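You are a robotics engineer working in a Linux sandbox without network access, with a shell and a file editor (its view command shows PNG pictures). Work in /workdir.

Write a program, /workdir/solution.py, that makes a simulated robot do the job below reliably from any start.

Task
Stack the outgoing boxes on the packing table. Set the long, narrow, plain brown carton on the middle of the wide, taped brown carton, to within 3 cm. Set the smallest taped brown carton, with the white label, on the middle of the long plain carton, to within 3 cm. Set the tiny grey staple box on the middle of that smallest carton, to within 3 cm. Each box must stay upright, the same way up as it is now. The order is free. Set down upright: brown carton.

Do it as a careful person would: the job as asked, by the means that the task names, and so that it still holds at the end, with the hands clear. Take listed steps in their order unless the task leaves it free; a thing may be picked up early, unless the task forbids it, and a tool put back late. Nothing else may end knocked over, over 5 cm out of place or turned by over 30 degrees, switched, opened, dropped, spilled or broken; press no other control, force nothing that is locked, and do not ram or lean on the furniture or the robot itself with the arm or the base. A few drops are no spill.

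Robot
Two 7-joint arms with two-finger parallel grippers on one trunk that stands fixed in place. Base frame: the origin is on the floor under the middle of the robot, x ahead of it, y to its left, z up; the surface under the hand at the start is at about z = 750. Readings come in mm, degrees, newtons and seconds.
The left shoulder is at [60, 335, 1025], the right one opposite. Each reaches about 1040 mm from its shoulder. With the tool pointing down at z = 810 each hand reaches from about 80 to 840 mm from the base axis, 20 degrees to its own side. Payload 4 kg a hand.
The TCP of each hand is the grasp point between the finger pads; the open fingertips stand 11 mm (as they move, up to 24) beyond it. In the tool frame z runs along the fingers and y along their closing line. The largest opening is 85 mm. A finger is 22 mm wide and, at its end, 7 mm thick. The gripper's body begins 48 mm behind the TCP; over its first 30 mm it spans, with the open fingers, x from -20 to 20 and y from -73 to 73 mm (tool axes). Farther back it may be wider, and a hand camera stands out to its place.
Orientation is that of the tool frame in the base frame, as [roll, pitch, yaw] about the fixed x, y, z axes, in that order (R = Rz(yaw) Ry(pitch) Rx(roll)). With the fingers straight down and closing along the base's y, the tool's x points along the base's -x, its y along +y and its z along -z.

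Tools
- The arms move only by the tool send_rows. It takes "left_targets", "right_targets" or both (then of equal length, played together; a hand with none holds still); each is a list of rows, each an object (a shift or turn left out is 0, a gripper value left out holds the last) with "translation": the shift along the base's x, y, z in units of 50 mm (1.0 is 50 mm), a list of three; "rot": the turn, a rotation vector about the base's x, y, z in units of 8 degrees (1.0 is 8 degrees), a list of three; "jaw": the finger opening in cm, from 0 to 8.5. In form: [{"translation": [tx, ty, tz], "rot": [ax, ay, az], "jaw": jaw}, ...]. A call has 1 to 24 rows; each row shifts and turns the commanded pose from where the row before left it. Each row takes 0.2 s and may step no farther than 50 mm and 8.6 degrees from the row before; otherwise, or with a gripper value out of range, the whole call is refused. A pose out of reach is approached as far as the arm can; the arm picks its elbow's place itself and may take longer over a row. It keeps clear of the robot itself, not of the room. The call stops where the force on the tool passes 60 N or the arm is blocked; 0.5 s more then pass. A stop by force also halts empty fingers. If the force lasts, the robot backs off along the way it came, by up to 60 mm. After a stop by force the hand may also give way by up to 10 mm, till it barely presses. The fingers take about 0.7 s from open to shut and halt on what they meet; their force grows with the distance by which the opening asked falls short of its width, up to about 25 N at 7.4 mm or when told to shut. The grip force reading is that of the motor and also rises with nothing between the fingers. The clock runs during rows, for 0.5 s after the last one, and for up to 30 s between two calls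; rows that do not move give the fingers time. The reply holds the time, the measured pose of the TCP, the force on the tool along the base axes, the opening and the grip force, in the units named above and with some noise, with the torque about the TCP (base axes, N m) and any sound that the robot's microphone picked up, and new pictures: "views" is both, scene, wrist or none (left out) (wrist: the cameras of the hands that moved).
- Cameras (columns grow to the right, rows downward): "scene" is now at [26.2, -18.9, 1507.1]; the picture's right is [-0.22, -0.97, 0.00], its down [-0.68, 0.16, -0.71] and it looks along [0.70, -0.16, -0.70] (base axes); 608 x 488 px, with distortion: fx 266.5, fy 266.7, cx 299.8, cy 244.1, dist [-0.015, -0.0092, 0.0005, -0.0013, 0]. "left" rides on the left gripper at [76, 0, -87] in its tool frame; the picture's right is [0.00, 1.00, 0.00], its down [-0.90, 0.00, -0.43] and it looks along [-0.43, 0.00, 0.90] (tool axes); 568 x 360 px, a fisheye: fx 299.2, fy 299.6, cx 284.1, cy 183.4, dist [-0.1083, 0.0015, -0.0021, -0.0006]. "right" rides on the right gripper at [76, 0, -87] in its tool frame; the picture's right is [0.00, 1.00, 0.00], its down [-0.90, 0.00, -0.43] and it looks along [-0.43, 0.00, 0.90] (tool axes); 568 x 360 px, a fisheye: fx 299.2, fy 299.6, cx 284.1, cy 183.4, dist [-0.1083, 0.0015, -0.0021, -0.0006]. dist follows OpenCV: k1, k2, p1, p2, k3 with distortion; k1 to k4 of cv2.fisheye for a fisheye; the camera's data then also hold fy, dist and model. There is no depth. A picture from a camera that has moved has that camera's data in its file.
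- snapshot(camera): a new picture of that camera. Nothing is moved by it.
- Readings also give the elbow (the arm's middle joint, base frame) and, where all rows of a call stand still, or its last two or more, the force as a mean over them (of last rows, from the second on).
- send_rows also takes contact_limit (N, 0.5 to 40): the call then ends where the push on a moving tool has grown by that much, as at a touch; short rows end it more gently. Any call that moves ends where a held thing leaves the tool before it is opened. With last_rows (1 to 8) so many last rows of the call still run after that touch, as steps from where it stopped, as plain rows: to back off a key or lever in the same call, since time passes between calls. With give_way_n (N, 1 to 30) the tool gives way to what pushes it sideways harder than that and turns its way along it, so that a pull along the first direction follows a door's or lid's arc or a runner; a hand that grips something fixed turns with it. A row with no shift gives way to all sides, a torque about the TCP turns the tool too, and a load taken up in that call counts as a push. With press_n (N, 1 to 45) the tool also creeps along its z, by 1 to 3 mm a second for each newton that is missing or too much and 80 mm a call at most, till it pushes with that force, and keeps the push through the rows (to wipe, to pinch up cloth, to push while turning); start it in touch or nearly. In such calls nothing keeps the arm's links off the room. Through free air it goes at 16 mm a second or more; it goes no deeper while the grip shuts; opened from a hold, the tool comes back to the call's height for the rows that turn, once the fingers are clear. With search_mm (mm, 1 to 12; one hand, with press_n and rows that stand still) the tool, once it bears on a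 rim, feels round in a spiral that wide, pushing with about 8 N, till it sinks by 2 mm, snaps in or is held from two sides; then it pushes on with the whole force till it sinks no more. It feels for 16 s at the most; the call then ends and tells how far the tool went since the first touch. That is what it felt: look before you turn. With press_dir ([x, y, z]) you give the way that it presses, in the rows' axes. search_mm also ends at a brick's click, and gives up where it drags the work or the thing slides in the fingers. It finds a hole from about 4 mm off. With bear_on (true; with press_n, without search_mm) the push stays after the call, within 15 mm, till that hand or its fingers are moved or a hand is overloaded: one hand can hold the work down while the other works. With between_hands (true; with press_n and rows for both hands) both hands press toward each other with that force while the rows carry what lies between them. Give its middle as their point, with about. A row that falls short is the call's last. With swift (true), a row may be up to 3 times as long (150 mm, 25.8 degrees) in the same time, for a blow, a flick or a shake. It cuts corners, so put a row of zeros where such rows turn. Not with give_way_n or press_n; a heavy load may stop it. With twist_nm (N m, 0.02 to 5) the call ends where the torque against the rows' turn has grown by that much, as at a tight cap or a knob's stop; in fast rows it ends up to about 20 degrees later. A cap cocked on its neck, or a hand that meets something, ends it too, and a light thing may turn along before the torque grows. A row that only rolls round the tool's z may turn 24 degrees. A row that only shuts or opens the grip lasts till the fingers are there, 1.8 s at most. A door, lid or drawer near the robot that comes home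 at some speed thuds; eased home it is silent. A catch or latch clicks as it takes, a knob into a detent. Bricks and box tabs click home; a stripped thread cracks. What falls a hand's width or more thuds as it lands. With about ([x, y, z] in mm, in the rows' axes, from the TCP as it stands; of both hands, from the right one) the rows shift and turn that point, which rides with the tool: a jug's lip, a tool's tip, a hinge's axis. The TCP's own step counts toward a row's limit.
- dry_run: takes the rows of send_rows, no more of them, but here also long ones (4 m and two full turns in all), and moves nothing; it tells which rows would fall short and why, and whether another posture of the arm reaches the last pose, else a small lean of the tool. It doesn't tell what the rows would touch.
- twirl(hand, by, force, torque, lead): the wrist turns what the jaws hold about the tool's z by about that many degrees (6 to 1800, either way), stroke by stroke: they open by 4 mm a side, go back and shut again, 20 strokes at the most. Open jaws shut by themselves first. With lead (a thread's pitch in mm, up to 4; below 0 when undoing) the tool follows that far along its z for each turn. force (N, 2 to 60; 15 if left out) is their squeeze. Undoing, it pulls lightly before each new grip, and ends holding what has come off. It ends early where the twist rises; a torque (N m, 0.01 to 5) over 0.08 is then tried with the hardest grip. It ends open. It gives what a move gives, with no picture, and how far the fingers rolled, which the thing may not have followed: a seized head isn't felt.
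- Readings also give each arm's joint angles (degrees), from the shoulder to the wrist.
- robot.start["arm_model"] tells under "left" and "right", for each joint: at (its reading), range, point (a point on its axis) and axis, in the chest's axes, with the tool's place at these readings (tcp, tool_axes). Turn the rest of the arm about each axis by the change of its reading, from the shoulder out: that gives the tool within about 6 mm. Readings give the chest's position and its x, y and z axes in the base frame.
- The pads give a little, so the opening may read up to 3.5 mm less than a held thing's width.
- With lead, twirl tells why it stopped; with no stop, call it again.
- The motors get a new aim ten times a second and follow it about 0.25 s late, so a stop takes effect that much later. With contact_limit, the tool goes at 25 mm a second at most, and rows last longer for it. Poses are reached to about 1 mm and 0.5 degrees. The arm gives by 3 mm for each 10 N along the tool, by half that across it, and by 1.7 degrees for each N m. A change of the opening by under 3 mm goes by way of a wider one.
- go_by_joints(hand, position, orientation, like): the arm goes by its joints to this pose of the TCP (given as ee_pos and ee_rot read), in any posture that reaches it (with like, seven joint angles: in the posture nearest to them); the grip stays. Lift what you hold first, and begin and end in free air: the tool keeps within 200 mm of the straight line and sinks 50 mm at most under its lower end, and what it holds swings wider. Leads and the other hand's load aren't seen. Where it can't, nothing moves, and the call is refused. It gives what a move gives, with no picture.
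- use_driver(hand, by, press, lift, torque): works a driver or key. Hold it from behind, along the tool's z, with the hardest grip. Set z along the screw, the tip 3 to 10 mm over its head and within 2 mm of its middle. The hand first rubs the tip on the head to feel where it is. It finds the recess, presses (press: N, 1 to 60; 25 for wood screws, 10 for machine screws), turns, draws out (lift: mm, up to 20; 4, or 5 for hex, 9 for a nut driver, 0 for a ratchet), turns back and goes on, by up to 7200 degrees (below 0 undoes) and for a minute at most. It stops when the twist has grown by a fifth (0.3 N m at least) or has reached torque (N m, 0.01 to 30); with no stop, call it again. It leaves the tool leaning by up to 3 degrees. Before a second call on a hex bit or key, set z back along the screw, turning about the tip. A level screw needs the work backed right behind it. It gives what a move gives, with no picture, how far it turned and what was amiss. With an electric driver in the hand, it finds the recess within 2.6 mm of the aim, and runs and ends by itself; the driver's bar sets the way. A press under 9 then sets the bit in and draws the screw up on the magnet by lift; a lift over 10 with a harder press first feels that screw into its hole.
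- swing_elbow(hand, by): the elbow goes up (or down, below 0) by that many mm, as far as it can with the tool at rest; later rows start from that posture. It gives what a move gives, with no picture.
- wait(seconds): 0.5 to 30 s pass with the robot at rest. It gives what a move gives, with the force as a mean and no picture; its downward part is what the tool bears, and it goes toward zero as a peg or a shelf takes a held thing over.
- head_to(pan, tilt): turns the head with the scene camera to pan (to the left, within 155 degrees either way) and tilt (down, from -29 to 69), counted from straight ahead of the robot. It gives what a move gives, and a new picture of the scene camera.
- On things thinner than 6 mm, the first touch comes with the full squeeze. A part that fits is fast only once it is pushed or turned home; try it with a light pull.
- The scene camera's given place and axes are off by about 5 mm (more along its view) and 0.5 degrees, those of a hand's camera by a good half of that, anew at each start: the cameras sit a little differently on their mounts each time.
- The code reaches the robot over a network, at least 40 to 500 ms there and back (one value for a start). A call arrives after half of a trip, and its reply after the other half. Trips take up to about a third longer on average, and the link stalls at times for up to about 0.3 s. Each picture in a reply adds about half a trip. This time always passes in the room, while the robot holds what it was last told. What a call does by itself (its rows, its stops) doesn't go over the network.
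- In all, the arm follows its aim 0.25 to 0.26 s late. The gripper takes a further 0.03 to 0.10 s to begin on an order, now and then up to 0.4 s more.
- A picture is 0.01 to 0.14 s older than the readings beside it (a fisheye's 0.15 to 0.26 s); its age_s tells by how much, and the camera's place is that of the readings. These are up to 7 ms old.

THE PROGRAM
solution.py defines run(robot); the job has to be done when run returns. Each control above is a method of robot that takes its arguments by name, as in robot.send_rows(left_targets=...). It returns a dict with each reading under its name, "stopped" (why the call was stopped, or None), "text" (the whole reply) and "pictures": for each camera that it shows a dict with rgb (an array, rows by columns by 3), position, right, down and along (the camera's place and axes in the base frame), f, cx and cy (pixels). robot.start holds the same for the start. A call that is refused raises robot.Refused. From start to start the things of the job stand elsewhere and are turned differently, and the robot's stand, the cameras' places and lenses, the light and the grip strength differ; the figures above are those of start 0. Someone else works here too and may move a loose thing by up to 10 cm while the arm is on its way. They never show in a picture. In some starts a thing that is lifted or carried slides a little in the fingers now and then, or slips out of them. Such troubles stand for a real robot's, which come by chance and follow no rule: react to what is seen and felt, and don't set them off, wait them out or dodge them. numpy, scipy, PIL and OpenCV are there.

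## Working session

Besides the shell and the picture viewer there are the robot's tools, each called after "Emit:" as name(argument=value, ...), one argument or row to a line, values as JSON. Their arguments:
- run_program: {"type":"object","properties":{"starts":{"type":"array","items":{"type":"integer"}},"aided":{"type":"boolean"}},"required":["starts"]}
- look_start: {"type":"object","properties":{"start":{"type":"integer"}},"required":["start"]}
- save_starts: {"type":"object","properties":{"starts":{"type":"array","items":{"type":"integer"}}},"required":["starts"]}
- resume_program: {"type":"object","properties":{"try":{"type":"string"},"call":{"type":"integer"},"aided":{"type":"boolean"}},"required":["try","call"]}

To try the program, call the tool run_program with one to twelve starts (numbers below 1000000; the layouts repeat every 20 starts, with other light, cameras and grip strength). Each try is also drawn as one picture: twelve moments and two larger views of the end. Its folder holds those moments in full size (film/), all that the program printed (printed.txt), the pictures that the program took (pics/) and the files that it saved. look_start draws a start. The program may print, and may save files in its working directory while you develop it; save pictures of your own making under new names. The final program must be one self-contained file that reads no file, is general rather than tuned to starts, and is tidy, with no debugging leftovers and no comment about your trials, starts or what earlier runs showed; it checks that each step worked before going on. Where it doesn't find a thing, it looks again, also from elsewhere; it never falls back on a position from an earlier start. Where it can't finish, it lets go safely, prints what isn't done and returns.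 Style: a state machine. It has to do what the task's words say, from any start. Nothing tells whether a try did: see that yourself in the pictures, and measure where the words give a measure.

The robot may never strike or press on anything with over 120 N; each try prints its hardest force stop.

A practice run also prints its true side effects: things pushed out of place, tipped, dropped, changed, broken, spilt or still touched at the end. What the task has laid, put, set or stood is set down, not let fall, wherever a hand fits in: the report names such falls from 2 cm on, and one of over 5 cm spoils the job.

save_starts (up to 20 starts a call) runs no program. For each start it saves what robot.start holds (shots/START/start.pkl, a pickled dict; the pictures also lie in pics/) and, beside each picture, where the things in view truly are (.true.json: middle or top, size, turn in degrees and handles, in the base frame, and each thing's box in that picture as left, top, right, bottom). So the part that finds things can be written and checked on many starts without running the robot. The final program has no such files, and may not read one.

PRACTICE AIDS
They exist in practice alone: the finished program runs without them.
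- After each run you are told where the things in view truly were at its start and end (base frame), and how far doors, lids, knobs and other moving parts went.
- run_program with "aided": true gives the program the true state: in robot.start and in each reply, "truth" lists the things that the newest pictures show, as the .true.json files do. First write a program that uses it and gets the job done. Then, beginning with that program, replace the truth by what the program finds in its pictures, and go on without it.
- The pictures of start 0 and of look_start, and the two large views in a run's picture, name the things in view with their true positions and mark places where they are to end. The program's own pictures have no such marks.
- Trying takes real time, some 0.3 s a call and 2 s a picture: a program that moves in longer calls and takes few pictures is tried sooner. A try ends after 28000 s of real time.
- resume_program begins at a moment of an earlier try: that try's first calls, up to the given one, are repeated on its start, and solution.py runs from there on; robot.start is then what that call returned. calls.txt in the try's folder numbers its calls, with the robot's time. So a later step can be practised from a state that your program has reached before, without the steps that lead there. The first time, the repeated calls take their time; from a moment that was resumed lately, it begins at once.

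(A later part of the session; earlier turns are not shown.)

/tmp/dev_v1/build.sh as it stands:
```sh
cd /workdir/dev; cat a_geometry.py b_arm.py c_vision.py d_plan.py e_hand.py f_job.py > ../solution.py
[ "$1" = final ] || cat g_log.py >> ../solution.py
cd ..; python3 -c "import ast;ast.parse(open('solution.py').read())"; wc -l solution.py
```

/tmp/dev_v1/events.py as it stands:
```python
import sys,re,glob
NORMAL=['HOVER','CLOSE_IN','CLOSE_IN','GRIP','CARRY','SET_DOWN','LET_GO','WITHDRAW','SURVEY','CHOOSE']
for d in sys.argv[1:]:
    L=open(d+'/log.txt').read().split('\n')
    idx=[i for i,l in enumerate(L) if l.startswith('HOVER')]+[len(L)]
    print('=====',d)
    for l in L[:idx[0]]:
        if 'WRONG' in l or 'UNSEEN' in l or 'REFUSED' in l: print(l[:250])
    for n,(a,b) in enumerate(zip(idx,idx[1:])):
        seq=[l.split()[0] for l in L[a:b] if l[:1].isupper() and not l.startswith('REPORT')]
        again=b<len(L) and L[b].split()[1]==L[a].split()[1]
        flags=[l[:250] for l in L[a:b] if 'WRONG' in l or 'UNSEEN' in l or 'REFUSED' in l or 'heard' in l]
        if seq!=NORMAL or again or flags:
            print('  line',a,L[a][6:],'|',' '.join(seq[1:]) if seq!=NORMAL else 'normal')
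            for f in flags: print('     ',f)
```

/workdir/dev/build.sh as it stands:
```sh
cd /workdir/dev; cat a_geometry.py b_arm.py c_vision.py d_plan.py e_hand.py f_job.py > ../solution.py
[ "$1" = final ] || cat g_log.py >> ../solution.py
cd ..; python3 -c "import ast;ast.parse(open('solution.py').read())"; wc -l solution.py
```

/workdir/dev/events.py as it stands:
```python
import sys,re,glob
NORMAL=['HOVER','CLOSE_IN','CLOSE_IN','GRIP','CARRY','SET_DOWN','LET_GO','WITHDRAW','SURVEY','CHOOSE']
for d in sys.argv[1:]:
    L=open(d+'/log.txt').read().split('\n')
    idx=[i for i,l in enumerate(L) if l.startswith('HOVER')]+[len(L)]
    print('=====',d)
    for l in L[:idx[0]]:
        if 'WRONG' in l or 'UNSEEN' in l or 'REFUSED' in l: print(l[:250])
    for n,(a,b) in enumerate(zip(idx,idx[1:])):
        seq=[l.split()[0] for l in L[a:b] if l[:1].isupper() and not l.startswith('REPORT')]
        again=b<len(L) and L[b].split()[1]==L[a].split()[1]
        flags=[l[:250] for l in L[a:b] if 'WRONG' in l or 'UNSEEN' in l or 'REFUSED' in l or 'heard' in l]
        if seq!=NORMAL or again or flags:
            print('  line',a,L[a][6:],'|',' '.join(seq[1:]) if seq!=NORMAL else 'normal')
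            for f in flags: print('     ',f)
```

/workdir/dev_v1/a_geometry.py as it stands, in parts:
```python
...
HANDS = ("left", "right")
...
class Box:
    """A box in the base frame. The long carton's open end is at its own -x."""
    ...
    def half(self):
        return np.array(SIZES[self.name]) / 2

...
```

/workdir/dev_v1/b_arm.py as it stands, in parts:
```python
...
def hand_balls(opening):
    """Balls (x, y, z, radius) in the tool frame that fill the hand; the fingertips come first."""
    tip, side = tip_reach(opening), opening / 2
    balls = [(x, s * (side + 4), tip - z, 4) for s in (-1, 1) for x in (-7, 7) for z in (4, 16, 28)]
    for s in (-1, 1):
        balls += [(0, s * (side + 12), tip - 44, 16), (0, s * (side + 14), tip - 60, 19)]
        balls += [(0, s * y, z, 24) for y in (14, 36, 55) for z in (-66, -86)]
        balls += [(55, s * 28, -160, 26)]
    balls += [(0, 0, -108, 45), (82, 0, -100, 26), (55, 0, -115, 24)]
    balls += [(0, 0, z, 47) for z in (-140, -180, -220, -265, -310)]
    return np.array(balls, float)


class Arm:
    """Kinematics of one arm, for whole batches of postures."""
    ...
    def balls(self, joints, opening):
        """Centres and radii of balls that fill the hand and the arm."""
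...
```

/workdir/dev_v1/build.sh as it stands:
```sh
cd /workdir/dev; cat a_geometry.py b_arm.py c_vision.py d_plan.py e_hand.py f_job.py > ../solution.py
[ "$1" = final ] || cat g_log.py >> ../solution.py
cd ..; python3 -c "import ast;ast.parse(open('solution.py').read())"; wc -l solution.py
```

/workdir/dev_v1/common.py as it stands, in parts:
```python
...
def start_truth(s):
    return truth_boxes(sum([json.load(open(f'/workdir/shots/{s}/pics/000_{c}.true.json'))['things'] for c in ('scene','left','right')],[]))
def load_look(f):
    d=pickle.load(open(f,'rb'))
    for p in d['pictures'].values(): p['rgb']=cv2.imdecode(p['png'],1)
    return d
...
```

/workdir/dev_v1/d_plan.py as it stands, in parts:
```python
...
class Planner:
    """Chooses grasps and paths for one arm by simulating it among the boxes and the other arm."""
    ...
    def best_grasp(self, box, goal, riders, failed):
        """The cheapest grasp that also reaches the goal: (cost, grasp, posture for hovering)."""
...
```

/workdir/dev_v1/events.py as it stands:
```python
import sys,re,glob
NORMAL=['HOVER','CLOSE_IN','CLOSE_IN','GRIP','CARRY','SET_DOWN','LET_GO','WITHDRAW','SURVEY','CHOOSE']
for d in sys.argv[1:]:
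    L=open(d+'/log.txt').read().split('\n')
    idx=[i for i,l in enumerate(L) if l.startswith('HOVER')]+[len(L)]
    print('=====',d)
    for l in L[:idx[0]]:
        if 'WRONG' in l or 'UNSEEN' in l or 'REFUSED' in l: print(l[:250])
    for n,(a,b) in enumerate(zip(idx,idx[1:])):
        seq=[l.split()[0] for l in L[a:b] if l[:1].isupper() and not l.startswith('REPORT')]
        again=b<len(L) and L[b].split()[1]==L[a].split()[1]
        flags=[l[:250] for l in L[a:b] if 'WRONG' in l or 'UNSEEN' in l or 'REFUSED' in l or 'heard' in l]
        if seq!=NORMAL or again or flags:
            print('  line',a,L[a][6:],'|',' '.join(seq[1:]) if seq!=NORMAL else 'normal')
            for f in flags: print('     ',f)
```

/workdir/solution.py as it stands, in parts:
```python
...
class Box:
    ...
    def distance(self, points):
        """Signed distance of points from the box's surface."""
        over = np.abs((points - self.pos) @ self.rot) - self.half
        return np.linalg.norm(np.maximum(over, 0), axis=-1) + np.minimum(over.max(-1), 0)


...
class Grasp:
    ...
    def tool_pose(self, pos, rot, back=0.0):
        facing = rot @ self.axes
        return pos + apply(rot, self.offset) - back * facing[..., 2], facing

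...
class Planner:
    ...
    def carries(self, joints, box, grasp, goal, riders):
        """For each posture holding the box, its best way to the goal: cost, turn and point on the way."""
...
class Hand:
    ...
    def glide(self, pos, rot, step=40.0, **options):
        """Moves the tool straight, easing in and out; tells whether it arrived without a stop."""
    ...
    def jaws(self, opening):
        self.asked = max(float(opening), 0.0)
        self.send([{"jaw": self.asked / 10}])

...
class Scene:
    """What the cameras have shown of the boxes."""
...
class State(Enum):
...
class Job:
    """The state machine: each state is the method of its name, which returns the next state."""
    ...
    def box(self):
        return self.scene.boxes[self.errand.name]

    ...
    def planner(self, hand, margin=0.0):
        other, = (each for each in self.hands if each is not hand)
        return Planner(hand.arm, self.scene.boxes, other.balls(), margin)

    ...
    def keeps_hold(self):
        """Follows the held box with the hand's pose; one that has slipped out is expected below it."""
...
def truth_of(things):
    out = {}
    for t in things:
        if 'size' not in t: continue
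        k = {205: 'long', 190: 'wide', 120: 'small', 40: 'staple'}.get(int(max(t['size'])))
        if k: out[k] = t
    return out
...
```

```bash
cd /workdir; python3 dev/events.py runs/013_*; sed -n '/^HOVER/,$p' runs/013_start214/log.txt | cut -c1-230 | head -90
```

```text
===== runs/013_start212
===== runs/013_start213
===== runs/013_start214
  line 11 staple staple->small right pointing [0.36, 0.23, -0.91] closing [0.54, -0.84, 0.0] | CLOSE_IN CLOSE_IN GRIP LET_GO WITHDRAW SURVEY CHOOSE
  line 33 staple staple->small right pointing [0.37, 0.21, -0.91] closing [0.5, -0.87, 0.0] | CLOSE_IN CLOSE_IN GRIP LET_GO WITHDRAW SURVEY CHOOSE
===== runs/013_start215
===== runs/013_start216
  line 47 long long->wide left pointing [0.5, -0.87, 0.0] closing [0.0, 0.0, 1.0] | CLOSE_IN CLOSE_IN CLOSE_IN CLOSE_IN GRIP CARRY SET_DOWN LET_GO WITHDRAW SURVEY CHOOSE
===== runs/013_start217
===== runs/013_start218
  line 45 long long->wide left pointing [0.34, -0.94, 0.0] closing [0.0, 0.0, 1.0] | CLOSE_IN CLOSE_IN GRIP CARRY CARRY SET_DOWN LET_GO WITHDRAW SURVEY CHOOSE
===== runs/013_start219
  line 48 long long->wide left pointing [0.49, -0.87, 0.0] closing [0.0, 0.0, 1.0] | CLOSE_IN CLOSE_IN CLOSE_IN GRIP CARRY SET_DOWN LET_GO WITHDRAW SURVEY CHOOSE
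===== runs/013_start220
===== runs/013_start221
===== runs/013_start222
  line 48 long long->wide left pointing [0.35, -0.94, 0.0] closing [0.0, 0.0, 1.0] | CLOSE_IN CLOSE_IN GRIP CARRY CARRY SET_DOWN LET_GO WITHDRAW SURVEY CHOOSE
===== runs/013_start223
HOVER staple staple->small right pointing [0.36, 0.23, -0.91] closing [0.54, -0.84, 0.0]
    27.4 go_b r [804.4, -65.8, 973.7] [-0.1, 0.5, -1.2] 85.1 0.1  
    28.7 send r [804.5, -66.1, 974.2] [-0.5, -0.3, 0.5] 62.3 0.2  
CLOSE_IN staple 
   look 01 | wi [ 675. -100.  798.] y-172 q0.58 s8 e2 | lo [625. 387. 807.] y-90 q0.66 s7 e2 | sm [ 560. -308.  780.] y-89 q0.57 s11 e2 | st [853. -36. 759.] y-149 q0.57 s5 e3  cpu 4.1
    41.4 send r [823.8, -52.0, 837.5] [0.7, 0.0, 0.6] 62.1 0.1  
CLOSE_IN staple 
   look 02 | wi [676. -99. 798.] y-172 q0.56 s9 e2 | lo [628. 387. 807.] y-90 q0.65 s8 e2 | sm [ 560. -309.  780.] y-89 q0.58 s11 e2 | st [852. -37. 759.] y-150 q0.58 s4 e4  cpu 3.8
    48.9 send r [824.1, -52.6, 838.8] [0.9, -0.3, -0.5] 62.5 0.0  
GRIP staple 
    50.8 send r [831.1, -48.9, 820.4] [1.5, 0.8, 0.1] 62.2 0.0  
    53.5 send r [842.6, -41.8, 791.4] [0.1, 0.5, 0.3] 62.4 0.0 stopped in row 6 (right hand): the force on the tool changed by as much as was asked; the commanded pose now l 
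LET_GO staple 
    54.7 send r [842.8, -41.9, 791.6] [-1.0, 1.7, 1.0] 62.4 0.0  
    56.8 send r [819.5, -55.7, 849.9] [0.2, 0.6, 0.8] 62.4 0.1  
   look 03 | wi [678. -99. 798.] y-171 q0.57 s9 e1 | lo [627. 387. 807.] y-90 q0.65 s8 e2 | sm [ 560. -308.  780.] y-89 q0.57 s11 e2 | st [852. -36. 759.] y-150 q0.60 s4 e4  cpu 3.1
WITHDRAW staple 
    63.9 send r [798.2, -67.7, 974.2] [0.4, 0.3, 0.4] 62.4 0.0  
    69.1 go_b r [440.1, -390.1, 1200.0] [-0.5, 0.2, -0.5] 62.4 0.1  
SURVEY staple 
   look 04 | wi [677. -97. 798.] y-171 q0.62 s6 e2 | lo [626. 388. 807.] y-90 q0.65 s7 e2 | sm [ 559. -309.  780.] y-89 q0.54 s7 e2 | st [854. -34. 759.] y-149 q0.60 s9 e4  cpu 2.9
CHOOSE staple 
HOVER staple staple->small right pointing [0.37, 0.21, -0.91] closing [0.5, -0.87, 0.0]
    80.8 go_b r [801.0, -66.2, 973.2] [0.5, -0.3, 0.8] 62.2 0.1  
    81.9 send r [800.9, -66.3, 973.9] [0.4, 0.2, 1.0] 62.5 0.1  
CLOSE_IN staple 
   look 05 | wi [ 677. -100.  798.] y-172 q0.58 s8 e2 | lo [625. 387. 807.] y-90 q0.66 s7 e2 | sm [ 560. -309.  780.] y-89 q0.57 s11 e2 | st [852. -36. 759.] y-150 q0.57 s5 e4  cpu 3.1
    93.5 send r [823.3, -53.4, 838.5] [-0.5, 0.7, -0.4] 62.5 0.1  
CLOSE_IN staple 
   look 06 | wi [678. -99. 798.] y-171 q0.56 s9 e2 | lo [628. 387. 807.] y-90 q0.65 s8 e2 | sm [ 560. -309.  780.] y-89 q0.58 s11 e2 | st [852. -36. 759.] y-150 q0.59 s4 e4  cpu 3.3
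   100.4 send r [823.3, -53.6, 838.8] [0.1, 0.3, -0.6] 62.5 0.0  
GRIP staple 
   102.2 send r [829.9, -49.1, 820.6] [-0.3, -0.5, 0.6] 62.5 0.0  
   104.9 send r [841.9, -41.7, 791.4] [-1.0, -0.4, 0.2] 62.5 0.0 stopped in row 5 (right hand): the force on the tool changed by as much as was asked; the commanded pose now l 
LET_GO staple 
   106.1 send r [841.8, -41.8, 791.7] [0.5, 0.4, -0.1] 62.5 0.0  
   108.2 send r [818.3, -56.3, 850.8] [0.7, -0.9, -0.8] 62.5 0.1  
   look 07 | wi [678. -99. 798.] y-171 q0.56 s9 e2 | lo [627. 387. 807.] y-90 q0.65 s8 e2 | sm [ 560. -309.  780.] y-89 q0.58 s11 e2 | st [852. -36. 759.] y-150 q0.59 s4 e4  cpu 3.3
WITHDRAW staple 
   115.5 send r [797.5, -68.7, 974.4] [-0.9, -0.1, 0.5] 62.5 0.3  
   120.7 go_b r [439.7, -390.5, 1200.3] [0.1, -0.9, 0.7] 62.5 0.0  
SURVEY staple 
   look 08 | wi [677. -97. 798.] y-171 q0.62 s6 e2 | lo [626. 388. 807.] y-90 q0.65 s7 e2 | sm [ 559. -309.  780.] y-89 q0.54 s7 e2 | st [854. -34. 759.] y-147 q0.60 s9 e4  cpu 4.3
CHOOSE staple 
HOVER staple staple->small left pointing [0.28, -0.82, -0.5] closing [-0.95, -0.32, 0.0]
   133.9 go_b l [817.9, 62.3, 973.6] [0.2, 0.1, -0.1] 85.1 0.1  
   135.4 send l [817.8, 62.7, 973.6] [-0.2, -0.3, 0.7] 62.5 0.1  
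CLOSE_IN staple 
   look 09 | wi [676. -97. 798.] y-171 q0.64 s6 e2 | lo [625. 391. 807.] y-91 q0.62 s12 e2 | sm [ 556. -307.  780.] y-90 q0.55 s7 e2 | st [855. -33. 759.] y-151 q0.57 s5 e4  cpu 2.8
   148.2 send l [830.0, 28.0, 807.3] [0.1, -0.1, 0.0] 62.5 0.1  
CLOSE_IN staple 
   look 10 | wi [675. -96. 798.] y-171 q0.64 s6 e2 | lo [625. 390. 807.] y-91 q0.59 s14 e2 | sm [ 557. -307.  780.] y-90 q0.46 s9 e2 | st [854. -33. 759.] y-150 q0.63 s4 e4  cpu 4.0
   156.2 send l [830.0, 28.1, 807.3] [-0.8, -0.1, 0.5] 62.5 0.1  
GRIP staple 
   158.1 send l [835.1, 12.0, 797.2] [0.9, -0.6, 0.6] 62.5 0.1  
   161.1 send l [847.5, -24.5, 774.4] [0.2, 0.5, 0.0] 62.5 0.0  
   162.9 send l [847.9, -24.3, 775.0] [0.1, -0.3, 0.2] 39.7 12.5  
      true staple [ 852.  -36.  759. -161.    0.]
   164.2 send l [847.9, -24.3, 775.0] [-0.8, 0.1, 0.0] 39.7 31.2  
CARRY staple 
   166.8 send l [847.4, -24.1, 862.9] [-0.1, -0.7, -0.1] 39.7 31.2  
      true staple [ 852.  -36.  847. -161.    0.]
   169.2 send l [845.5, -195.3, 862.7] [-0.6, 0.2, 0.7] 39.7 31.8  
      true staple [ 852. -207.  847. -151.    1.]
   172.6 send l [546.4, -298.0, 862.3] [-0.2, 0.7, -0.4] 39.7 31.3  
      true staple [ 556. -307.  846. -131.    0.]
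   look 11 | wi [677. -95. 798.] y-171 q0.60 s9 e2 | lo [623. 391. 807.] y-91 q0.52 s15 e2 | sm [ 556. -306.  780.] y-90 q0.46 s11 e2  cpu 2.7
SET_DOWN staple 
   179.0 send l [546.4, -298.1, 862.2] [-0.1, -1.3, -1.6] 39.7 31.7  
   182.1 send l [546.8, -298.9, 835.1] [-0.1, 0.0, 0.6] 39.7 32.1 stopped in row 11 (left hand): the force on the tool changed by as much as was asked; the commanded pose now l 
      true staple [ 557. -307.  819. -131.    0.]
LET_GO staple 
   183.6 send l [546.7, -298.9, 834.9] [0.4, -0.4, -0.6] 62.0 0.0  
   185.8 send l [504.3, -261.4, 867.1] [-1.0, 0.4, -0.2] 62.0 0.1  
   look 12 | wi [676. -95. 798.] y-171 q0.63 s7 e2 | lo [623. 391. 807.] y-91 q0.52 s15 e2 | sm [ 558. -307.  780.] y-90 q0.50 s5 e2 | st [ 557. -308.  819.] y-130 q0.58 s4 e1  cpu 4.1
WITHDRAW staple 
   193.6 send l [486.6, -245.7, 973.2] [0.1, 0.0, 0.6] 62.0 0.0  
   201.1 go_b l [439.5, 389.9, 1200.0] [-0.3, 0.0, 0.4] 62.0 0.1  
SURVEY staple 
   look 13 | wi [677. -97. 798.] y-171 q0.62 s6 e2 | lo [625. 388. 807.] y-90 q0.65 s7 e2 | sm [ 558. -309.  780.] y-89 q0.53 s7 e2 | st [ 556. -310.  819.] y-131 q0.49 s6 e1  cpu 4.3
CHOOSE staple 
HOVER long long->wide left pointing [0.5, -0.87, 0.0] closing [0.0, 0.0, 1.0]
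   213.6 go_b l [578.7, 557.5, 974.3] [-0.4, 0.5, -0.4] 62.0 0.0  
   215.1 send l [578.7, 557.1, 974.0] [-0.3, -0.4, 0.5] 42.2 0.0  
CLOSE_IN long 
   look 14 | wi [677. -95. 798.] y-171 q0.63 s7 e2 | lo [625. 387. 807.] y-90 q0.68 s6 e1 | sm [ 556. -308.  780.] y-90 q0.45 s9 e2 | st [ 556. -310.  819.] y-132 q0.52 s7 e1  cpu 4.0
   226.6 send l [578.0, 555.1, 862.7] [-1.1, -0.2, -0.1] 42.2 0.1  
CLOSE_IN long 
   look 15 | wi [678. -95. 798.] y-171 q0.61 s8 e2 | lo [623. 385. 807.] y-91 q0.56 s8 e1 | sm [ 556. -308.  780.] y-90 q0.46 s9 e2 | st [ 556. -310.  819.] y-132 q0.53 s6 e1  cpu 3.0
   233.3 send l [577.9, 555.3, 863.1] [-1.4, 0.4, -0.3] 42.2 0.0  
```

```bash
cd /workdir; cat dev/common.py; cat dev/t7.py; grep -h "^GRIP" -A3 runs/0{09,10,11,13}_*/log.txt | grep stopped | cut -c1-110 | head -30; grep -l "xx" /dev/null; for f in runs/0{09,10,11,13}_*/log.txt; do n=$(grep "^GRIP" -A3 $f | grep -c stopped); [ $n -gt 0 ] && echo $f $n; done; python3 - <<'EOF'
import pickle,numpy as np
from scipy.spatial.transform import Rotation as R
np.set_printoptions(precision=1,suppress=True)
for lk,tcp,c in ((2,[842.6,-41.8,791.4],(673,-98)),(6,[841.9,-41.7,791.4],(674,-98))):
    d=pickle.load(open('runs/013_start214/look_%02d.pkl'%lk,'rb'))
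    rot=R.from_euler('xyz',d['right_ee_rot'],degrees=True).as_matrix()
    t=[t for t in d['truth'] if 'size' in t and max(t['size'])==190][0]
    print(t['centre'],t['yaw'],t['size'])
    B=R.from_euler('z',t['yaw'],degrees=True).as_matrix()
    for y in np.linspace(-65,65,14):
        p=np.array(t['centre'])+B@[-95,y,47.5]
        print((p-tcp)@rot)
EOF
```

```text
import pickle,time,json,sys,os,glob
for f in ('a_geometry','b_arm','c_vision','d_plan'):
    if os.path.exists(f'/workdir/dev/{f}.py'): exec(compile(open(f'/workdir/dev/{f}.py').read(),f'/workdir/dev/{f}.py','exec'))
np.set_printoptions(precision=1,suppress=True,linewidth=200)
def truth_boxes(things):
    out={}
    for t in things:
        if 'size' not in t: continue
        k={205:'long',190:'wide',120:'small',40:'staple'}.get(int(max(t['size'])))
        if k: out[k]=Box(k,np.array(t['centre'],float),turn(UP,t['yaw']))
    return out
def start_truth(s):
    return truth_boxes(sum([json.load(open(f'/workdir/shots/{s}/pics/000_{c}.true.json'))['things'] for c in ('scene','left','right')],[]))
def load_look(f):
    d=pickle.load(open(f,'rb'))
    for p in d['pictures'].values(): p['rgb']=cv2.imdecode(p['png'],1)
    return d
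sys.path.insert(0,'/workdir/dev')
from mont import mont
exec(open('dev/common.py').read())
d=load_look('runs/010_start14/look_00.pkl')
A={h:Arm(d['arm_model'][h],[0,0,1024.8],np.eye(3)) for h in HANDS}
rng=np.random.default_rng(int(sys.argv[1]))
for s in range(int(sys.argv[1]),20,2):
    B=start_truth(s)
    for b in B.values(): b.pos=b.pos+np.r_[rng.normal(0,4,2),0]
    line='%2d'%s; t=time.time(); res=[]
    for h,o in (HANDS,HANDS[::-1]):
        c,r=A[o].balls([d[o+'_joint angles']],85); P=Planner(A[h],B,(c[0],r),5)
        goal=np.r_[B['small'].pos[:2],819]
        cost,g,q=P.best_grasp(B['staple'],goal,[],[])
        line+=' | %s %.1f'%(h,cost)
        if g: R=B['staple'].rot@g.axes; line+=' lean %.0f skew %.0f w%.0f'%(np.degrees(np.arccos(-R[2,2])),(np.degrees(np.arctan2(g.axes[1,1],g.axes[0,1]))+45)%90-45,g.width)
    print(line,[(round(c,1),v.round().tolist()) for c,v in P.routes(B['staple'],goal,[])],'t%.1f'%(time.time()-t),flush=True)
    53.5 send r [842.6, -41.8, 791.4] [0.1, 0.5, 0.3] 62.4 0.0 stopped in row 6 (right hand): the force on the
   104.9 send r [841.9, -41.7, 791.4] [-1.0, -0.4, 0.2] 62.5 0.0 stopped in row 5 (right hand): the force on t
runs/013_start214/log.txt 2
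[673.0, -98.0, 797.0] -172.0 [190.0, 130.0, 95.0]
[-33.1 -61.8 -74.3]
[-36.6 -52.6 -75.9]
[-40.2 -43.4 -77.6]
[-43.7 -34.1 -79.2]
[-47.2 -24.9 -80.9]
[-50.7 -15.7 -82.6]
[-54.2  -6.5 -84.2]
[-57.8   2.7 -85.9]
[-61.3  11.9 -87.5]
[-64.8  21.1 -89.2]
[-68.3  30.3 -90.8]
[-71.8  39.5 -92.5]
[-75.4  48.8 -94.1]
[-78.9  58.  -95.8]
[675.0, -98.0, 797.0] -172.0 [190.0, 130.0, 95.0]
[-32.4 -59.  -73.8]
[-35.7 -49.7 -75.3]
[-39.1 -40.5 -76.9]
[-42.5 -31.2 -78.4]
[-45.8 -21.9 -80. ]
[-49.2 -12.6 -81.5]
[-52.6  -3.3 -83.1]
[-55.9   6.  -84.7]
[-59.3  15.3 -86.2]
[-62.7  24.6 -87.8]
[-66.   33.8 -89.3]
[-69.4  43.1 -90.9]
[-72.7  52.4 -92.4]
[-76.1  61.7 -94. ]
```

```bash
cd /workdir; cat > dev/t8.py <<'EOF'
exec(open('dev/common.py').read())
d=load_look('runs/010_start14/look_00.pkl')
A={h:Arm(d['arm_model'][h],[0,0,1024.8],np.eye(3)) for h in HANDS}
rng=np.random.default_rng(int(sys.argv[1])); noise=float(sys.argv[2])
for s in range(int(sys.argv[1])%2,20,2):
    B=start_truth(s)
    for b in B.values(): b.pos=b.pos+np.r_[rng.normal(0,noise,2),0]
    line='%2d'%s; t=time.time()
    for name,base,riders in (('staple','small',[]),('long','wide',[]),('small','long',['staple'])):
        goal=np.r_[B[base].pos[:2],B[base].top+B[name].half[2]]
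        line+=' || '+name
        for h,o in (HANDS,HANDS[::-1]):
            c,r=A[o].balls([d[o+'_joint angles']],85); P=Planner(A[h],B,(c[0],r),5)
            cost,g,q=P.best_grasp(B[name],goal,riders,[])
            line+=' %s %4.1f'%(h[0],cost)
        sh=goal-B[name].pos
        for n in (name,*riders): B[n]=Box(n,B[n].pos+sh,B[n].rot)
    print(line,'t%.1f'%(time.time()-t),flush=True)
EOF
(python3 dev/t8.py 0 0 > /tmp/a0 & python3 dev/t8.py 1 0 > /tmp/a1; wait); sort -n /tmp/a0 /tmp/a1 > /tmp/before
python3 - <<'EOF'
p='/workdir/dev/b_arm.py'; s=open(p).read()
s=s.replace("""        balls += [(55, s * 28, -160, 26)]
""","""        balls += [(55, s * 28, -160, 26)]
        balls += [(x, s * 33, z, 11) for x in (-31, 31) for z in (-85, -110)]
""")
open(p,'w').write(s)
EOF
(python3 dev/t8.py 0 0 > /tmp/a0 & python3 dev/t8.py 1 0 > /tmp/a1; wait); sort -n /tmp/a0 /tmp/a1 > /tmp/after; paste -d'\n' /tmp/before /tmp/after
```

```text
 0 || staple l 10.4 r  3.9 || long l -0.0 r  inf || small l  3.2 r  0.0 t11.5
 0 || staple l 10.4 r  3.9 || long l -0.0 r  inf || small l  3.2 r  0.0 t11.5
 1 || staple l  4.2 r  3.7 || long l -0.0 r  inf || small l  6.5 r  0.0 t6.9
 1 || staple l  4.2 r  3.7 || long l -0.0 r  inf || small l  6.5 r  0.0 t5.7
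 2 || staple l  4.9 r  6.2 || long l -0.0 r  inf || small l  inf r  0.0 t9.7
 2 || staple l  4.9 r  6.2 || long l -0.0 r  inf || small l  inf r  0.0 t9.1
 3 || staple l  4.6 r  4.5 || long l -0.0 r  inf || small l  1.2 r  0.0 t10.8
 3 || staple l  4.6 r  4.5 || long l -0.0 r  inf || small l  1.2 r  0.0 t9.9
 4 || staple l  6.3 r  5.5 || long l -0.0 r  inf || small l  3.7 r  0.0 t15.9
 4 || staple l  6.3 r  5.5 || long l -0.0 r  inf || small l  3.7 r  0.0 t12.5
 5 || staple l  4.5 r  4.6 || long l -0.0 r  inf || small l  0.6 r  0.0 t11.2
 5 || staple l  4.5 r  4.6 || long l -0.0 r  inf || small l  0.6 r  0.0 t9.3
 6 || staple l  5.8 r  3.6 || long l  0.0 r  inf || small l  2.5 r  0.9 t7.5
 6 || staple l  5.8 r  3.6 || long l  0.0 r  inf || small l  2.5 r  0.9 t7.6
 7 || staple l  4.1 r  4.2 || long l -0.0 r  inf || small l  2.3 r  0.0 t9.8
 7 || staple l  4.1 r  4.2 || long l -0.0 r  inf || small l  2.3 r  0.0 t8.9
 8 || staple l  3.6 r  4.0 || long l -0.0 r  inf || small l  6.7 r  6.2 t9.5
 8 || staple l  3.6 r  4.0 || long l -0.0 r  inf || small l  6.7 r  6.2 t10.8
 9 || staple l 10.5 r  7.2 || long l -0.0 r  inf || small l  1.3 r  0.2 t13.3
 9 || staple l 14.2 r  8.6 || long l -0.0 r  inf || small l  1.3 r  0.2 t19.8
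10 || staple l  5.5 r  4.7 || long l  0.1 r  inf || small l  inf r  0.0 t10.8
10 || staple l  6.2 r  5.4 || long l  0.1 r  inf || small l  inf r  0.0 t11.0
11 || staple l  5.2 r  4.3 || long l -0.0 r  inf || small l  inf r  0.0 t5.2
11 || staple l  5.2 r  4.3 || long l -0.0 r  inf || small l  inf r  0.0 t8.5
12 || staple l  3.6 r  4.3 || long l -0.0 r  inf || small l  0.0 r  0.0 t9.3
12 || staple l  3.6 r  4.3 || long l -0.0 r  inf || small l  0.0 r  0.0 t13.6
13 || staple l  4.5 r  6.1 || long l -0.0 r  inf || small l  2.3 r  0.3 t11.7
13 || staple l  4.5 r  8.6 || long l -0.0 r  inf || small l  2.3 r  0.3 t16.7
14 || staple l 15.1 r 10.3 || long l  0.0 r  inf || small l  inf r  0.6 t6.3
14 || staple l 15.1 r 12.7 || long l  0.0 r  inf || small l  inf r  0.6 t9.7
15 || staple l 13.4 r  7.7 || long l  0.0 r  inf || small l  1.0 r  0.4 t8.7
15 || staple l  inf r  7.7 || long l  0.0 r  inf || small l  1.0 r  0.4 t11.1
16 || staple l  9.2 r  5.4 || long l  0.0 r  inf || small l  9.2 r  0.3 t11.3
16 || staple l  9.2 r  5.4 || long l  0.0 r  inf || small l  9.2 r  0.3 t15.0
17 || staple l  inf r  7.1 || long l -0.0 r  inf || small l  inf r  0.0 t3.7
17 || staple l  inf r 10.5 || long l -0.0 r  inf || small l  inf r  0.0 t5.4
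18 || staple l  5.8 r  4.1 || long l  0.1 r  inf || small l  6.2 r  0.0 t7.1
18 || staple l  5.8 r  4.1 || long l  0.1 r  inf || small l  6.2 r  0.0 t10.2
19 || staple l  8.9 r  5.7 || long l  0.0 r  inf || small l  0.5 r  0.9 t7.3
19 || staple l 11.7 r  8.1 || long l  0.0 r  inf || small l  0.5 r  0.9 t9.3
```

```bash
cd /workdir; cat > dev/h_exp.py <<'EOF'

# ======== development experiments only
import os
LAYOUTS = {(441,166):0,(549,206):1,(566,186):2,(470,221):3,(568,292):4,(386,258):5,(638,416):6,(453,359):7,(572,130):8,(484,321):9,(512,433):10,(480,165):11,(397,346):12,(557,382):13,(625,386):14,(482,391):15,(497,394):16,(479,140):17,(510,356):18,(571,451):19}
PLAN = __PLAN__
_run = run
def run(robot):
    p = truth_of(robot.start['truth'])['long']['centre']
    layout = LAYOUTS[min(LAYOUTS, key=lambda k: np.hypot(k[0] - p[0], k[1] - p[1]))]
    kind, *arg = PLAN.get(layout, ('none',))
    print('experiment', kind, arg)
    if kind == 'blind':
        acc = Scene.accept
        def accept(self, found):
            if found.box is not None and found.box.name == arg[0] and arg[1] <= self.robot.n < arg[2]: return
            acc(self, found)
        Scene.accept = accept
    if kind == 'park':
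        goal, offset, init = Job.goal.fget, Scene.offset, Job.__init__
        def __init__(self, robot): init(self, robot); self.scene.job = self
        Job.__init__ = __init__
        Job.goal = property(lambda s: goal(s) + (np.array(arg[0]) if s.errand.name == 'long' and s.tries['small'] == 0 else 0))
        Scene.offset = lambda s, n, b: 0.0 if n == 'long' and s.job.tries['small'] == 0 and offset(s, n, b) < 60 else offset(s, n, b)
    if kind == 'drop':
        name, edge_of, out = arg
        carry = Job.carry
        def dropping(self):
            e = self.errand
            if e.name != name or self.tries[name] > 1: return carry(self)
            (cost,), (swing,), (via,) = self.planner(e.hand).carries(e.hand.joints, self.box, e.grasp, self.goal, e.riders)
            start = self.box; a, b = np.r_[start.pos[:2], via[2]], np.r_[self.goal[:2], via[2]]
            other = self.scene.boxes[edge_of]
            for p in np.linspace(a, b, 300):
                if other.distance(np.r_[p[:2], other.pos[2]]) < out: break
            for q in (a, p): e.hand.glide(*e.grasp.tool_pose(q, start.rot), step=35)
            if not self.keeps_hold(): return State.LET_GO
            e.hand.jaws(e.grasp.opening); e.hand.still_holds = lambda: False
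            self.keeps_hold(); del e.hand.still_holds
            return State.LET_GO
        Job.carry = dropping
    _run(robot)
EOF
cat > dev/exp.sh <<'EOF'
cd /workdir; sh dev/build.sh; python3 - "$1" <<'PY'
import sys
open('/workdir/solution.py','a').write(open('/workdir/dev/h_exp.py').read().replace('__PLAN__',sys.argv[1]))
PY
EOF
sh dev/exp.sh "{0:('blind','staple',0,7),1:('blind','long',6,9),2:('park',[0,34,0]),3:('park',[25,-22,0]),4:('drop','long','wide',10),5:('drop','long','wide',50),6:('drop','long','wide',25),7:('drop','small','long',8),9:('drop','small','long',35),10:('drop','small','wide',15),12:('drop','staple','small',4),13:('drop','staple','small',10)}"
```

```text
1125 solution.py
```

Emit:
run_program(
  starts=[0,1,2,3,4,5,6,7,9,10,12,13],
  aided=true,
)

```text
start 0: the program ran to its end; ended at 312 s after 124 calls; force stops 0; side effects: none; picture: runs/014_start0/film.png
truly, at the start (base frame, mm): open carton middle [441.0, 166.0, 807.0], turned -90.0 degrees; labelled carton middle [581.0, -61.0, 797.0], turned 99.0 degrees; labelled carton middle [445.0, -218.0, 780.0], turned -90.0 degrees; staple box middle [814.0, -188.0, 759.0], turned 177.0 degrees; marker pen middle [660.0, -350.0, 759.0], turned -70.0 degrees
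truly, at the end (base frame, mm): open carton middle [588.0, -58.0, 902.0], turned -90.0 degrees; labelled carton middle [581.0, -61.0, 797.0], turned 99.0 degrees; labelled carton middle [587.0, -58.0, 989.0], turned -90.0 degrees; staple box middle [590.0, -58.0, 1028.0], turned -33.0 degrees
experiment blind ['staple', 0, 7]
Done: the boxes are stacked.
elsewhere longL stapleR smallR ['4', '3', '4']

start 1: the program ran to its end; ended at 267 s after 118 calls; force stops 0; side effects: none; picture: runs/014_start1/film.png
truly, at the start (base frame, mm): open carton middle [549.0, 206.0, 807.0], turned -90.0 degrees; labelled carton middle [532.0, -36.0, 797.0], turned 18.0 degrees; labelled carton middle [495.0, -280.0, 780.0], turned -90.0 degrees; staple box middle [776.0, -83.0, 759.0], turned -15.0 degrees; marker pen middle [660.0, -300.0, 759.0], turned -70.0 degrees
truly, at the end (base frame, mm): open carton middle [530.0, -36.0, 902.0], turned -90.0 degrees; labelled carton middle [532.0, -36.0, 797.0], turned 18.0 degrees; labelled carton middle [524.0, -32.0, 989.0], turned -90.0 degrees; staple box middle [525.0, -28.0, 1028.0], turned -15.0 degrees
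experiment blind ['long', 6, 9]
Done: the boxes are stacked.
stapleR longL elsewhere longL smallR ['3', '8', '4']

start 2: the program ran to its end; ended at 476 s after 194 calls; force stops 0; side effects: none; picture: runs/014_start2/film.png
truly, at the start (base frame, mm): open carton middle [566.0, 186.0, 807.0], turned -90.0 degrees; labelled carton middle [524.0, -81.0, 797.0], turned 90.0 degrees; labelled carton middle [491.0, -269.0, 780.0], turned -90.0 degrees; staple box middle [852.0, -52.0, 759.0], turned 154.0 degrees
truly, at the end (base frame, mm): open carton middle [518.0, -80.0, 902.0], turned -90.0 degrees; labelled carton middle [524.0, -81.0, 797.0], turned 90.0 degrees; labelled carton middle [519.0, -81.0, 989.0], turned -90.0 degrees; staple box middle [520.0, -81.0, 1028.0], turned 153.0 degrees
experiment park [[0, 34, 0]]
Done: the boxes are stacked.
stapleL longL smallR smallR longL smallR ['1', '8', '1']

start 3: the program ran to its end; ended at 502 s after 220 calls; force stops 0; side effects: none; picture: runs/014_start3/film.png
truly, at the start (base frame, mm): open carton middle [470.0, 221.0, 807.0], turned -90.0 degrees; labelled carton middle [540.0, 1.0, 797.0], turned -21.0 degrees; labelled carton middle [434.0, -286.0, 780.0], turned -90.0 degrees; staple box middle [800.0, 41.0, 759.0], turned 42.0 degrees
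truly, at the end (base frame, mm): open carton middle [545.0, 6.0, 902.0], turned -109.0 degrees; labelled carton middle [540.0, 1.0, 797.0], turned -21.0 degrees; labelled carton middle [546.0, 9.0, 989.0], turned -90.0 degrees; staple box middle [546.0, 10.0, 1028.0], turned 71.0 degrees
experiment park [[25, -22, 0]]
Done: the boxes are stacked.
stapleR longL longL smallR smallR longL smallR ['5', '5', '9']

start 4: the program ran to its end; ended at 263 s after 94 calls; force stops 0; side effects: side carton tipped; side carton on the floor; side carton was dropped, not set down; picture: runs/014_start4/film.png
truly, at the start (base frame, mm): open carton middle [568.0, 292.0, 807.0], turned -90.0 degrees; labelled carton middle [561.0, -116.0, 797.0], turned 92.0 degrees; labelled carton middle [435.0, -342.0, 780.0], turned -90.0 degrees; staple box middle [854.0, -70.0, 759.0], turned 85.0 degrees
truly, at the end (base frame, mm): open carton middle [-54.0, 341.0, 50.0], turned 41.0 degrees; labelled carton middle [561.0, -116.0, 797.0], turned 92.0 degrees; labelled carton middle [435.0, -342.0, 780.0], turned -90.0 degrees; staple box middle [436.0, -340.0, 819.0], turned 24.0 degrees
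experiment drop ['long', 'wide', 10]
The long carton was not found.
Not done: the long carton is not on the middle of the wide carton.
Not done: the small carton is not on the middle of the long carton.
stapleR longL elsewhere ['3', 'inf', 'inf']

start 5: the program ran to its end; ended at 248 s after 94 calls; force stops 0; side effects: side carton tipped; side carton on the floor; side carton was dropped, not set down; open carton was let fall 34 cm into its place; picture: runs/014_start5/film.png
truly, at the start (base frame, mm): open carton middle [386.0, 258.0, 807.0], turned -90.0 degrees; labelled carton middle [512.0, -27.0, 797.0], turned -15.0 degrees; labelled carton middle [426.0, -252.0, 780.0], turned -90.0 degrees; staple box middle [789.0, -28.0, 759.0], turned 115.0 degrees; marker pen middle [660.0, -300.0, 759.0], turned -70.0 degrees
truly, at the end (base frame, mm): open carton middle [246.0, 586.0, 50.0], turned -158.0 degrees; labelled carton middle [512.0, -27.0, 797.0], turned -15.0 degrees; labelled carton middle [426.0, -252.0, 780.0], turned -90.0 degrees; staple box middle [427.0, -253.0, 819.0], turned 145.0 degrees
experiment drop ['long', 'wide', 50]
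The long carton was not found.
Not done: the long carton is not on the middle of the wide carton.
Not done: the small carton is not on the middle of the long carton.
stapleR longL elsewhere ['6', 'inf', 'inf']

start 6: the program ran to its end; ended at 294 s after 125 calls; force stops 0; side effects: none; picture: runs/014_start6/film.png
truly, at the start (base frame, mm): open carton middle [638.0, 416.0, 807.0], turned -90.0 degrees; labelled carton middle [563.0, 62.0, 797.0], turned -130.0 degrees; labelled carton middle [508.0, -347.0, 780.0], turned -90.0 degrees; staple box middle [776.0, -144.0, 759.0], turned 28.0 degrees
truly, at the end (base frame, mm): open carton middle [562.0, 61.0, 902.0], turned -83.0 degrees; labelled carton middle [563.0, 62.0, 797.0], turned -130.0 degrees; labelled carton middle [565.0, 64.0, 989.0], turned -135.0 degrees; staple box middle [565.0, 65.0, 1028.0], turned -17.0 degrees
experiment drop ['long', 'wide', 25]
Done: the boxes are stacked.
stapleR longL longL smallR ['1', '3', '3']

start 7: the program ran to its end; ended at 1980 s after 545 calls; force stops 0; side effects: staple box tipped; order tipped; order on the floor; order was dropped, not set down; picture: runs/014_start7/film.png
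truly, at the start (base frame, mm): open carton middle [453.0, 359.0, 807.0], turned -90.0 degrees; labelled carton middle [551.0, 10.0, 797.0], turned 82.0 degrees; labelled carton middle [480.0, -187.0, 780.0], turned -90.0 degrees; staple box middle [734.0, -35.0, 759.0], turned 111.0 degrees
truly, at the end (base frame, mm): open carton middle [550.0, 10.0, 902.0], turned -108.0 degrees; labelled carton middle [551.0, 10.0, 797.0], turned 82.0 degrees; labelled carton middle [-142.0, -737.0, 35.0], turned 175.0 degrees; staple box middle [459.0, -392.0, 765.0], turned 123.0 degrees
experiment drop ['small', 'long', 8]
Not done: the staple box is not on the middle of the small carton.
Not done: the small carton is not on the middle of the long carton.
stapleL longL longL smallR elsewhere smallR elsewhere smallR elsewhere stapleR elsewhere stapleR stapleR stapleR elsewhere stapleR elsewhere stapleR elsewhere stapleR stapleR elsewhere smallR smallR elsewhere smallR elsewhere smallR elsewhere smallR elsewhere smallR elsewhere ['inf', '5', '44']

start 9: the program ran to its end; ended at 820 s after 327 calls; force stops 0; side effects: order tipped; order was dropped, not set down; labelled carton was let fall 25 cm into its place; picture: runs/014_start9/film.png
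truly, at the start (base frame, mm): open carton middle [484.0, 321.0, 807.0], turned -90.0 degrees; labelled carton middle [538.0, 57.0, 797.0], turned 91.0 degrees; labelled carton middle [510.0, -272.0, 780.0], turned -90.0 degrees; staple box middle [663.0, 10.0, 759.0], turned -21.0 degrees; marker pen middle [660.0, -350.0, 759.0], turned -70.0 degrees
truly, at the end (base frame, mm): open carton middle [539.0, 60.0, 902.0], turned -82.0 degrees; labelled carton middle [538.0, 57.0, 797.0], turned 91.0 degrees; labelled carton middle [680.0, -53.0, 785.0], turned -162.0 degrees; staple box middle [685.0, -52.0, 829.0], turned 88.0 degrees
experiment drop ['small', 'long', 35]
Not done: the small carton is not on the middle of the long carton.
stapleR longL longL smallR stapleR smallR smallR smallR smallR smallR smallR smallR smallR ['14', '5', 'inf']

start 10: the program ran to its end; ended at 1357 s after 430 calls; force stops 0; side effects: staple box tipped; side carton tipped; order tipped; order on the floor; order was dropped, not set down; picture: runs/014_start10/film.png
truly, at the start (base frame, mm): open carton middle [512.0, 433.0, 807.0], turned -90.0 degrees; labelled carton middle [543.0, -20.0, 797.0], turned 18.0 degrees; labelled carton middle [513.0, -211.0, 780.0], turned -90.0 degrees; staple box middle [712.0, 45.0, 759.0], turned -166.0 degrees
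truly, at the end (base frame, mm): open carton middle [691.0, -193.0, 800.0], turned -174.0 degrees; labelled carton middle [543.0, -20.0, 797.0], turned 18.0 degrees; labelled carton middle [787.0, -726.0, 30.0], turned -3.0 degrees; staple box middle [698.0, -493.0, 470.0], turned 34.0 degrees
experiment drop ['small', 'wide', 15]
Not done: the staple box is not on the middle of the small carton.
Not done: the long carton is not on the middle of the wide carton.
Not done: the small carton is not on the middle of the long carton.
stapleR longL smallR elsewhere smallR smallL elsewhere smallL smallL elsewhere smallR elsewhere smallL elsewhere stapleR stapleR stapleR stapleR stapleR stapleR stapleR stapleR elsewhere smallR smallL ['inf', 'inf', 'inf']

start 12: the program ran to its end; ended at 309 s after 125 calls; force stops 0; side effects: none; picture: runs/014_start12/film.png
truly, at the start (base frame, mm): open carton middle [397.0, 346.0, 807.0], turned -90.0 degrees; labelled carton middle [485.0, 60.0, 797.0], turned 132.0 degrees; labelled carton middle [430.0, -166.0, 780.0], turned -90.0 degrees; staple box middle [713.0, 55.0, 759.0], turned -72.0 degrees
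truly, at the end (base frame, mm): open carton middle [489.0, 68.0, 902.0], turned -90.0 degrees; labelled carton middle [485.0, 60.0, 797.0], turned 132.0 degrees; labelled carton middle [488.0, 68.0, 989.0], turned -89.0 degrees; staple box middle [486.0, 69.0, 1028.0], turned -75.0 degrees
experiment drop ['staple', 'small', 4]
Done: the boxes are stacked.
stapleL stapleR longL smallR ['4', '5', '1']

start 13: the program ran to its end; ended at 171 s after 68 calls; force stops 0; side effects: staple box tipped; order was pushed out of place; picture: runs/014_start13/film.png
truly, at the start (base frame, mm): open carton middle [557.0, 382.0, 807.0], turned -90.0 degrees; labelled carton middle [633.0, -54.0, 797.0], turned 177.0 degrees; labelled carton middle [440.0, -146.0, 780.0], turned -90.0 degrees; staple box middle [735.0, 92.0, 759.0], turned 54.0 degrees
truly, at the end (base frame, mm): open carton middle [605.0, -161.0, 902.0], turned -90.0 degrees; labelled carton middle [605.0, -152.0, 797.0], turned -159.0 degrees; labelled carton middle [440.0, -146.0, 780.0], turned -90.0 degrees; staple box middle [487.0, -107.0, 770.0], turned -168.0 degrees
experiment drop ['staple', 'small', 10]
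Not done: the staple box is not on the middle of the small carton.
Not done: the small carton is not on the middle of the long carton.
stapleL elsewhere longL ['inf', '3', 'inf']
```

```bash
cd /workdir; sed -n '/^CARRY staple/,$p' runs/014_start13/log.txt | cut -c1-215 | head -70
```

```text
CARRY staple 
    57.3 send l [732.7, 94.1, 866.9] [0.3, -0.1, 0.1] 39.9 22.9  
      true staple [735.  92. 847.  54.   0.]
    60.3 send l [478.3, -107.6, 866.8] [-0.2, -0.5, -0.2] 39.9 23.1  
      true wide [ 605. -152.  797. -159.    0.]
      true staple [ 481. -110.  847.   54.    0.]
    61.4 send l [478.5, -107.5, 866.9] [-0.4, 0.0, 0.1] 61.8 0.1  
      true staple [ 487. -107.  770. -168.   90.]
LET_GO staple 
    62.2 send l [478.5, -107.5, 866.8] [-1.1, 0.1, -0.4] 61.8 0.0  
    64.0 send l [457.3, -89.7, 926.2] [-0.9, -0.1, -0.1] 61.8 0.1  
   look 03 | wi [ 608. -157.  798.] y22 q0.56 s5 e6 | lo [554. 382. 807.] y-91 q0.58 s21 e2 | sm [ 441. -146.  780.] y-90 q0.66 s4 e1 | st [ 485. -107.  759.] y-100 q0.36 s13 e11  cpu 5.7
WITHDRAW staple 
    71.3 send l [450.5, -83.1, 973.5] [-0.6, 0.3, -0.8] 61.8 0.1  
    77.2 go_b l [439.6, 390.3, 1200.3] [0.5, -0.5, -1.0] 61.8 0.0  
SURVEY staple 
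   look 04 | wi [ 606. -153.  798.] y22 q0.63 s6 e6 | lo [558. 382. 807.] y-90 q0.60 s7 e2 | sm [ 440. -147.  780.] y-90 q0.64 s6 e1 | st [ 485. -107.  759.] y-100 q0.00 s99 UNSEEN  cpu 6.7
LOOK_ELSEWHERE staple 
    89.1 go_b r [370.3, -168.0, 1150.3] [-0.3, 0.5, -1.1] 85.1 0.1  
   look 05 | wi [ 607. -153.  798.] y22 q0.60 s6 e6 | lo [558. 381. 807.] y-90 q0.60 s6 e2 | sm [ 440. -149.  780.] y-90 q0.58 s6 e1 | st [ 487. -112.  759.] y-89 q0.41 s16 e12  cpu 5.4
    99.7 go_b r [440.1, -390.4, 1199.6] [-0.2, 0.4, 0.1] 85.1 0.2  
CHOOSE staple 
HOVER long long->wide left pointing [0.34, -0.94, 0.0] closing [0.0, 0.0, 1.0]
   109.6 go_b l [527.7, 557.6, 973.7] [0.1, 1.1, 0.2] 61.8 0.0  
   110.6 send l [527.6, 558.2, 973.8] [0.0, -0.3, 0.5] 41.9 0.0  
CLOSE_IN long 
   look 06 | wi [ 607. -149.  798.] y22 q0.63 s7 e6 | lo [560. 387. 807.] y-90 q0.69 s6 e6 | sm [ 440. -144.  780.] y-90 q0.59 s7 e1 | st [ 487. -112.  759.] y-89 q0.00 s99 UNSEEN  cpu 7.5
   123.7 send l [527.1, 561.9, 862.5] [0.1, 0.8, -0.7] 41.9 0.1  
CLOSE_IN long 
   look 07 | wi [ 605. -149.  798.] y22 q0.60 s8 e6 | lo [560. 385. 807.] y-90 q0.66 s8 e6 | sm [ 438. -144.  780.] y-90 q0.57 s8 e1 | st [ 487. -112.  759.] y-89 q0.00 s99 UNSEEN  cpu 5.6
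   131.0 send l [527.2, 562.0, 862.7] [-1.2, 0.1, 0.2] 41.9 0.0  
GRIP long 
   133.6 send l [544.9, 514.7, 862.7] [-0.3, -0.1, 0.2] 41.9 0.0  
   136.1 send l [560.1, 472.4, 863.1] [-0.7, -1.3, 0.7] 41.9 0.0  
   137.3 send l [560.1, 473.0, 862.5] [0.1, 0.1, -0.2] 2.8 19.4  
CARRY long 
   139.4 send l [560.1, 473.2, 985.6] [-0.1, 0.4, 0.4] 2.8 19.6  
      true long [557. 382. 930. -90.   0.]
   143.7 send l [608.3, -70.6, 985.1] [-0.1, 0.2, 0.0] 2.8 19.2  
      true long [ 605. -161.  929.  -90.    0.]
   look 08 | wi [ 604. -150.  798.] y22 q0.46 s13 e6 | sm [ 438. -144.  780.] y-90 q0.58 s8 e1 | st [ 487. -112.  759.] y-89 q0.00 s99 UNSEEN  cpu 5.8
SET_DOWN long 
   151.5 send l [608.3, -70.5, 985.1] [-0.3, -0.1, -1.0] 2.8 18.7  
   154.2 send l [607.9, -70.3, 957.2] [-0.1, 0.8, 0.7] 2.8 19.5 stopped in row 11 (left hand): the force on the tool changed by as much as was asked; the commanded pose now l 
      true long [ 605. -161.  902.  -90.    0.]
LET_GO long 
   155.4 send l [608.0, -70.3, 957.4] [0.4, -0.5, -0.4] 42.0 0.1  
   157.4 send l [575.2, 20.3, 957.0] [-0.2, -0.9, -0.1] 42.0 0.1  
   look 09 | wi [ 609. -151.  798.] y21 q0.49 s10 e6 | lo [ 607. -159.  902.] y-90 q0.67 s6 e3 | sm [ 438. -144.  780.] y-90 q0.57 s8 e1 | st [ 484. -107.  759.] y-99 q0.28 s22 UNSEEN  cpu 7.3
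WITHDRAW long 
   166.5 send l [576.5, 20.6, 1069.4] [-1.1, -0.2, 0.3] 42.0 0.2  
   170.2 go_b l [439.7, 389.9, 1200.2] [0.4, 0.1, -0.6] 42.0 0.1  
SURVEY long 
   look 10 | wi [ 606. -156.  798.] y21 q0.54 s12 e6 | lo [ 605. -163.  902.] y-90 q0.65 s6 e3 | sm [ 439. -149.  780.] y-90 q0.63 s6 e1 | st [ 486. -106.  759.] y-97 q0.44 s13 e11  cpu 6.6
CHOOSE long 
REPORT small 
```

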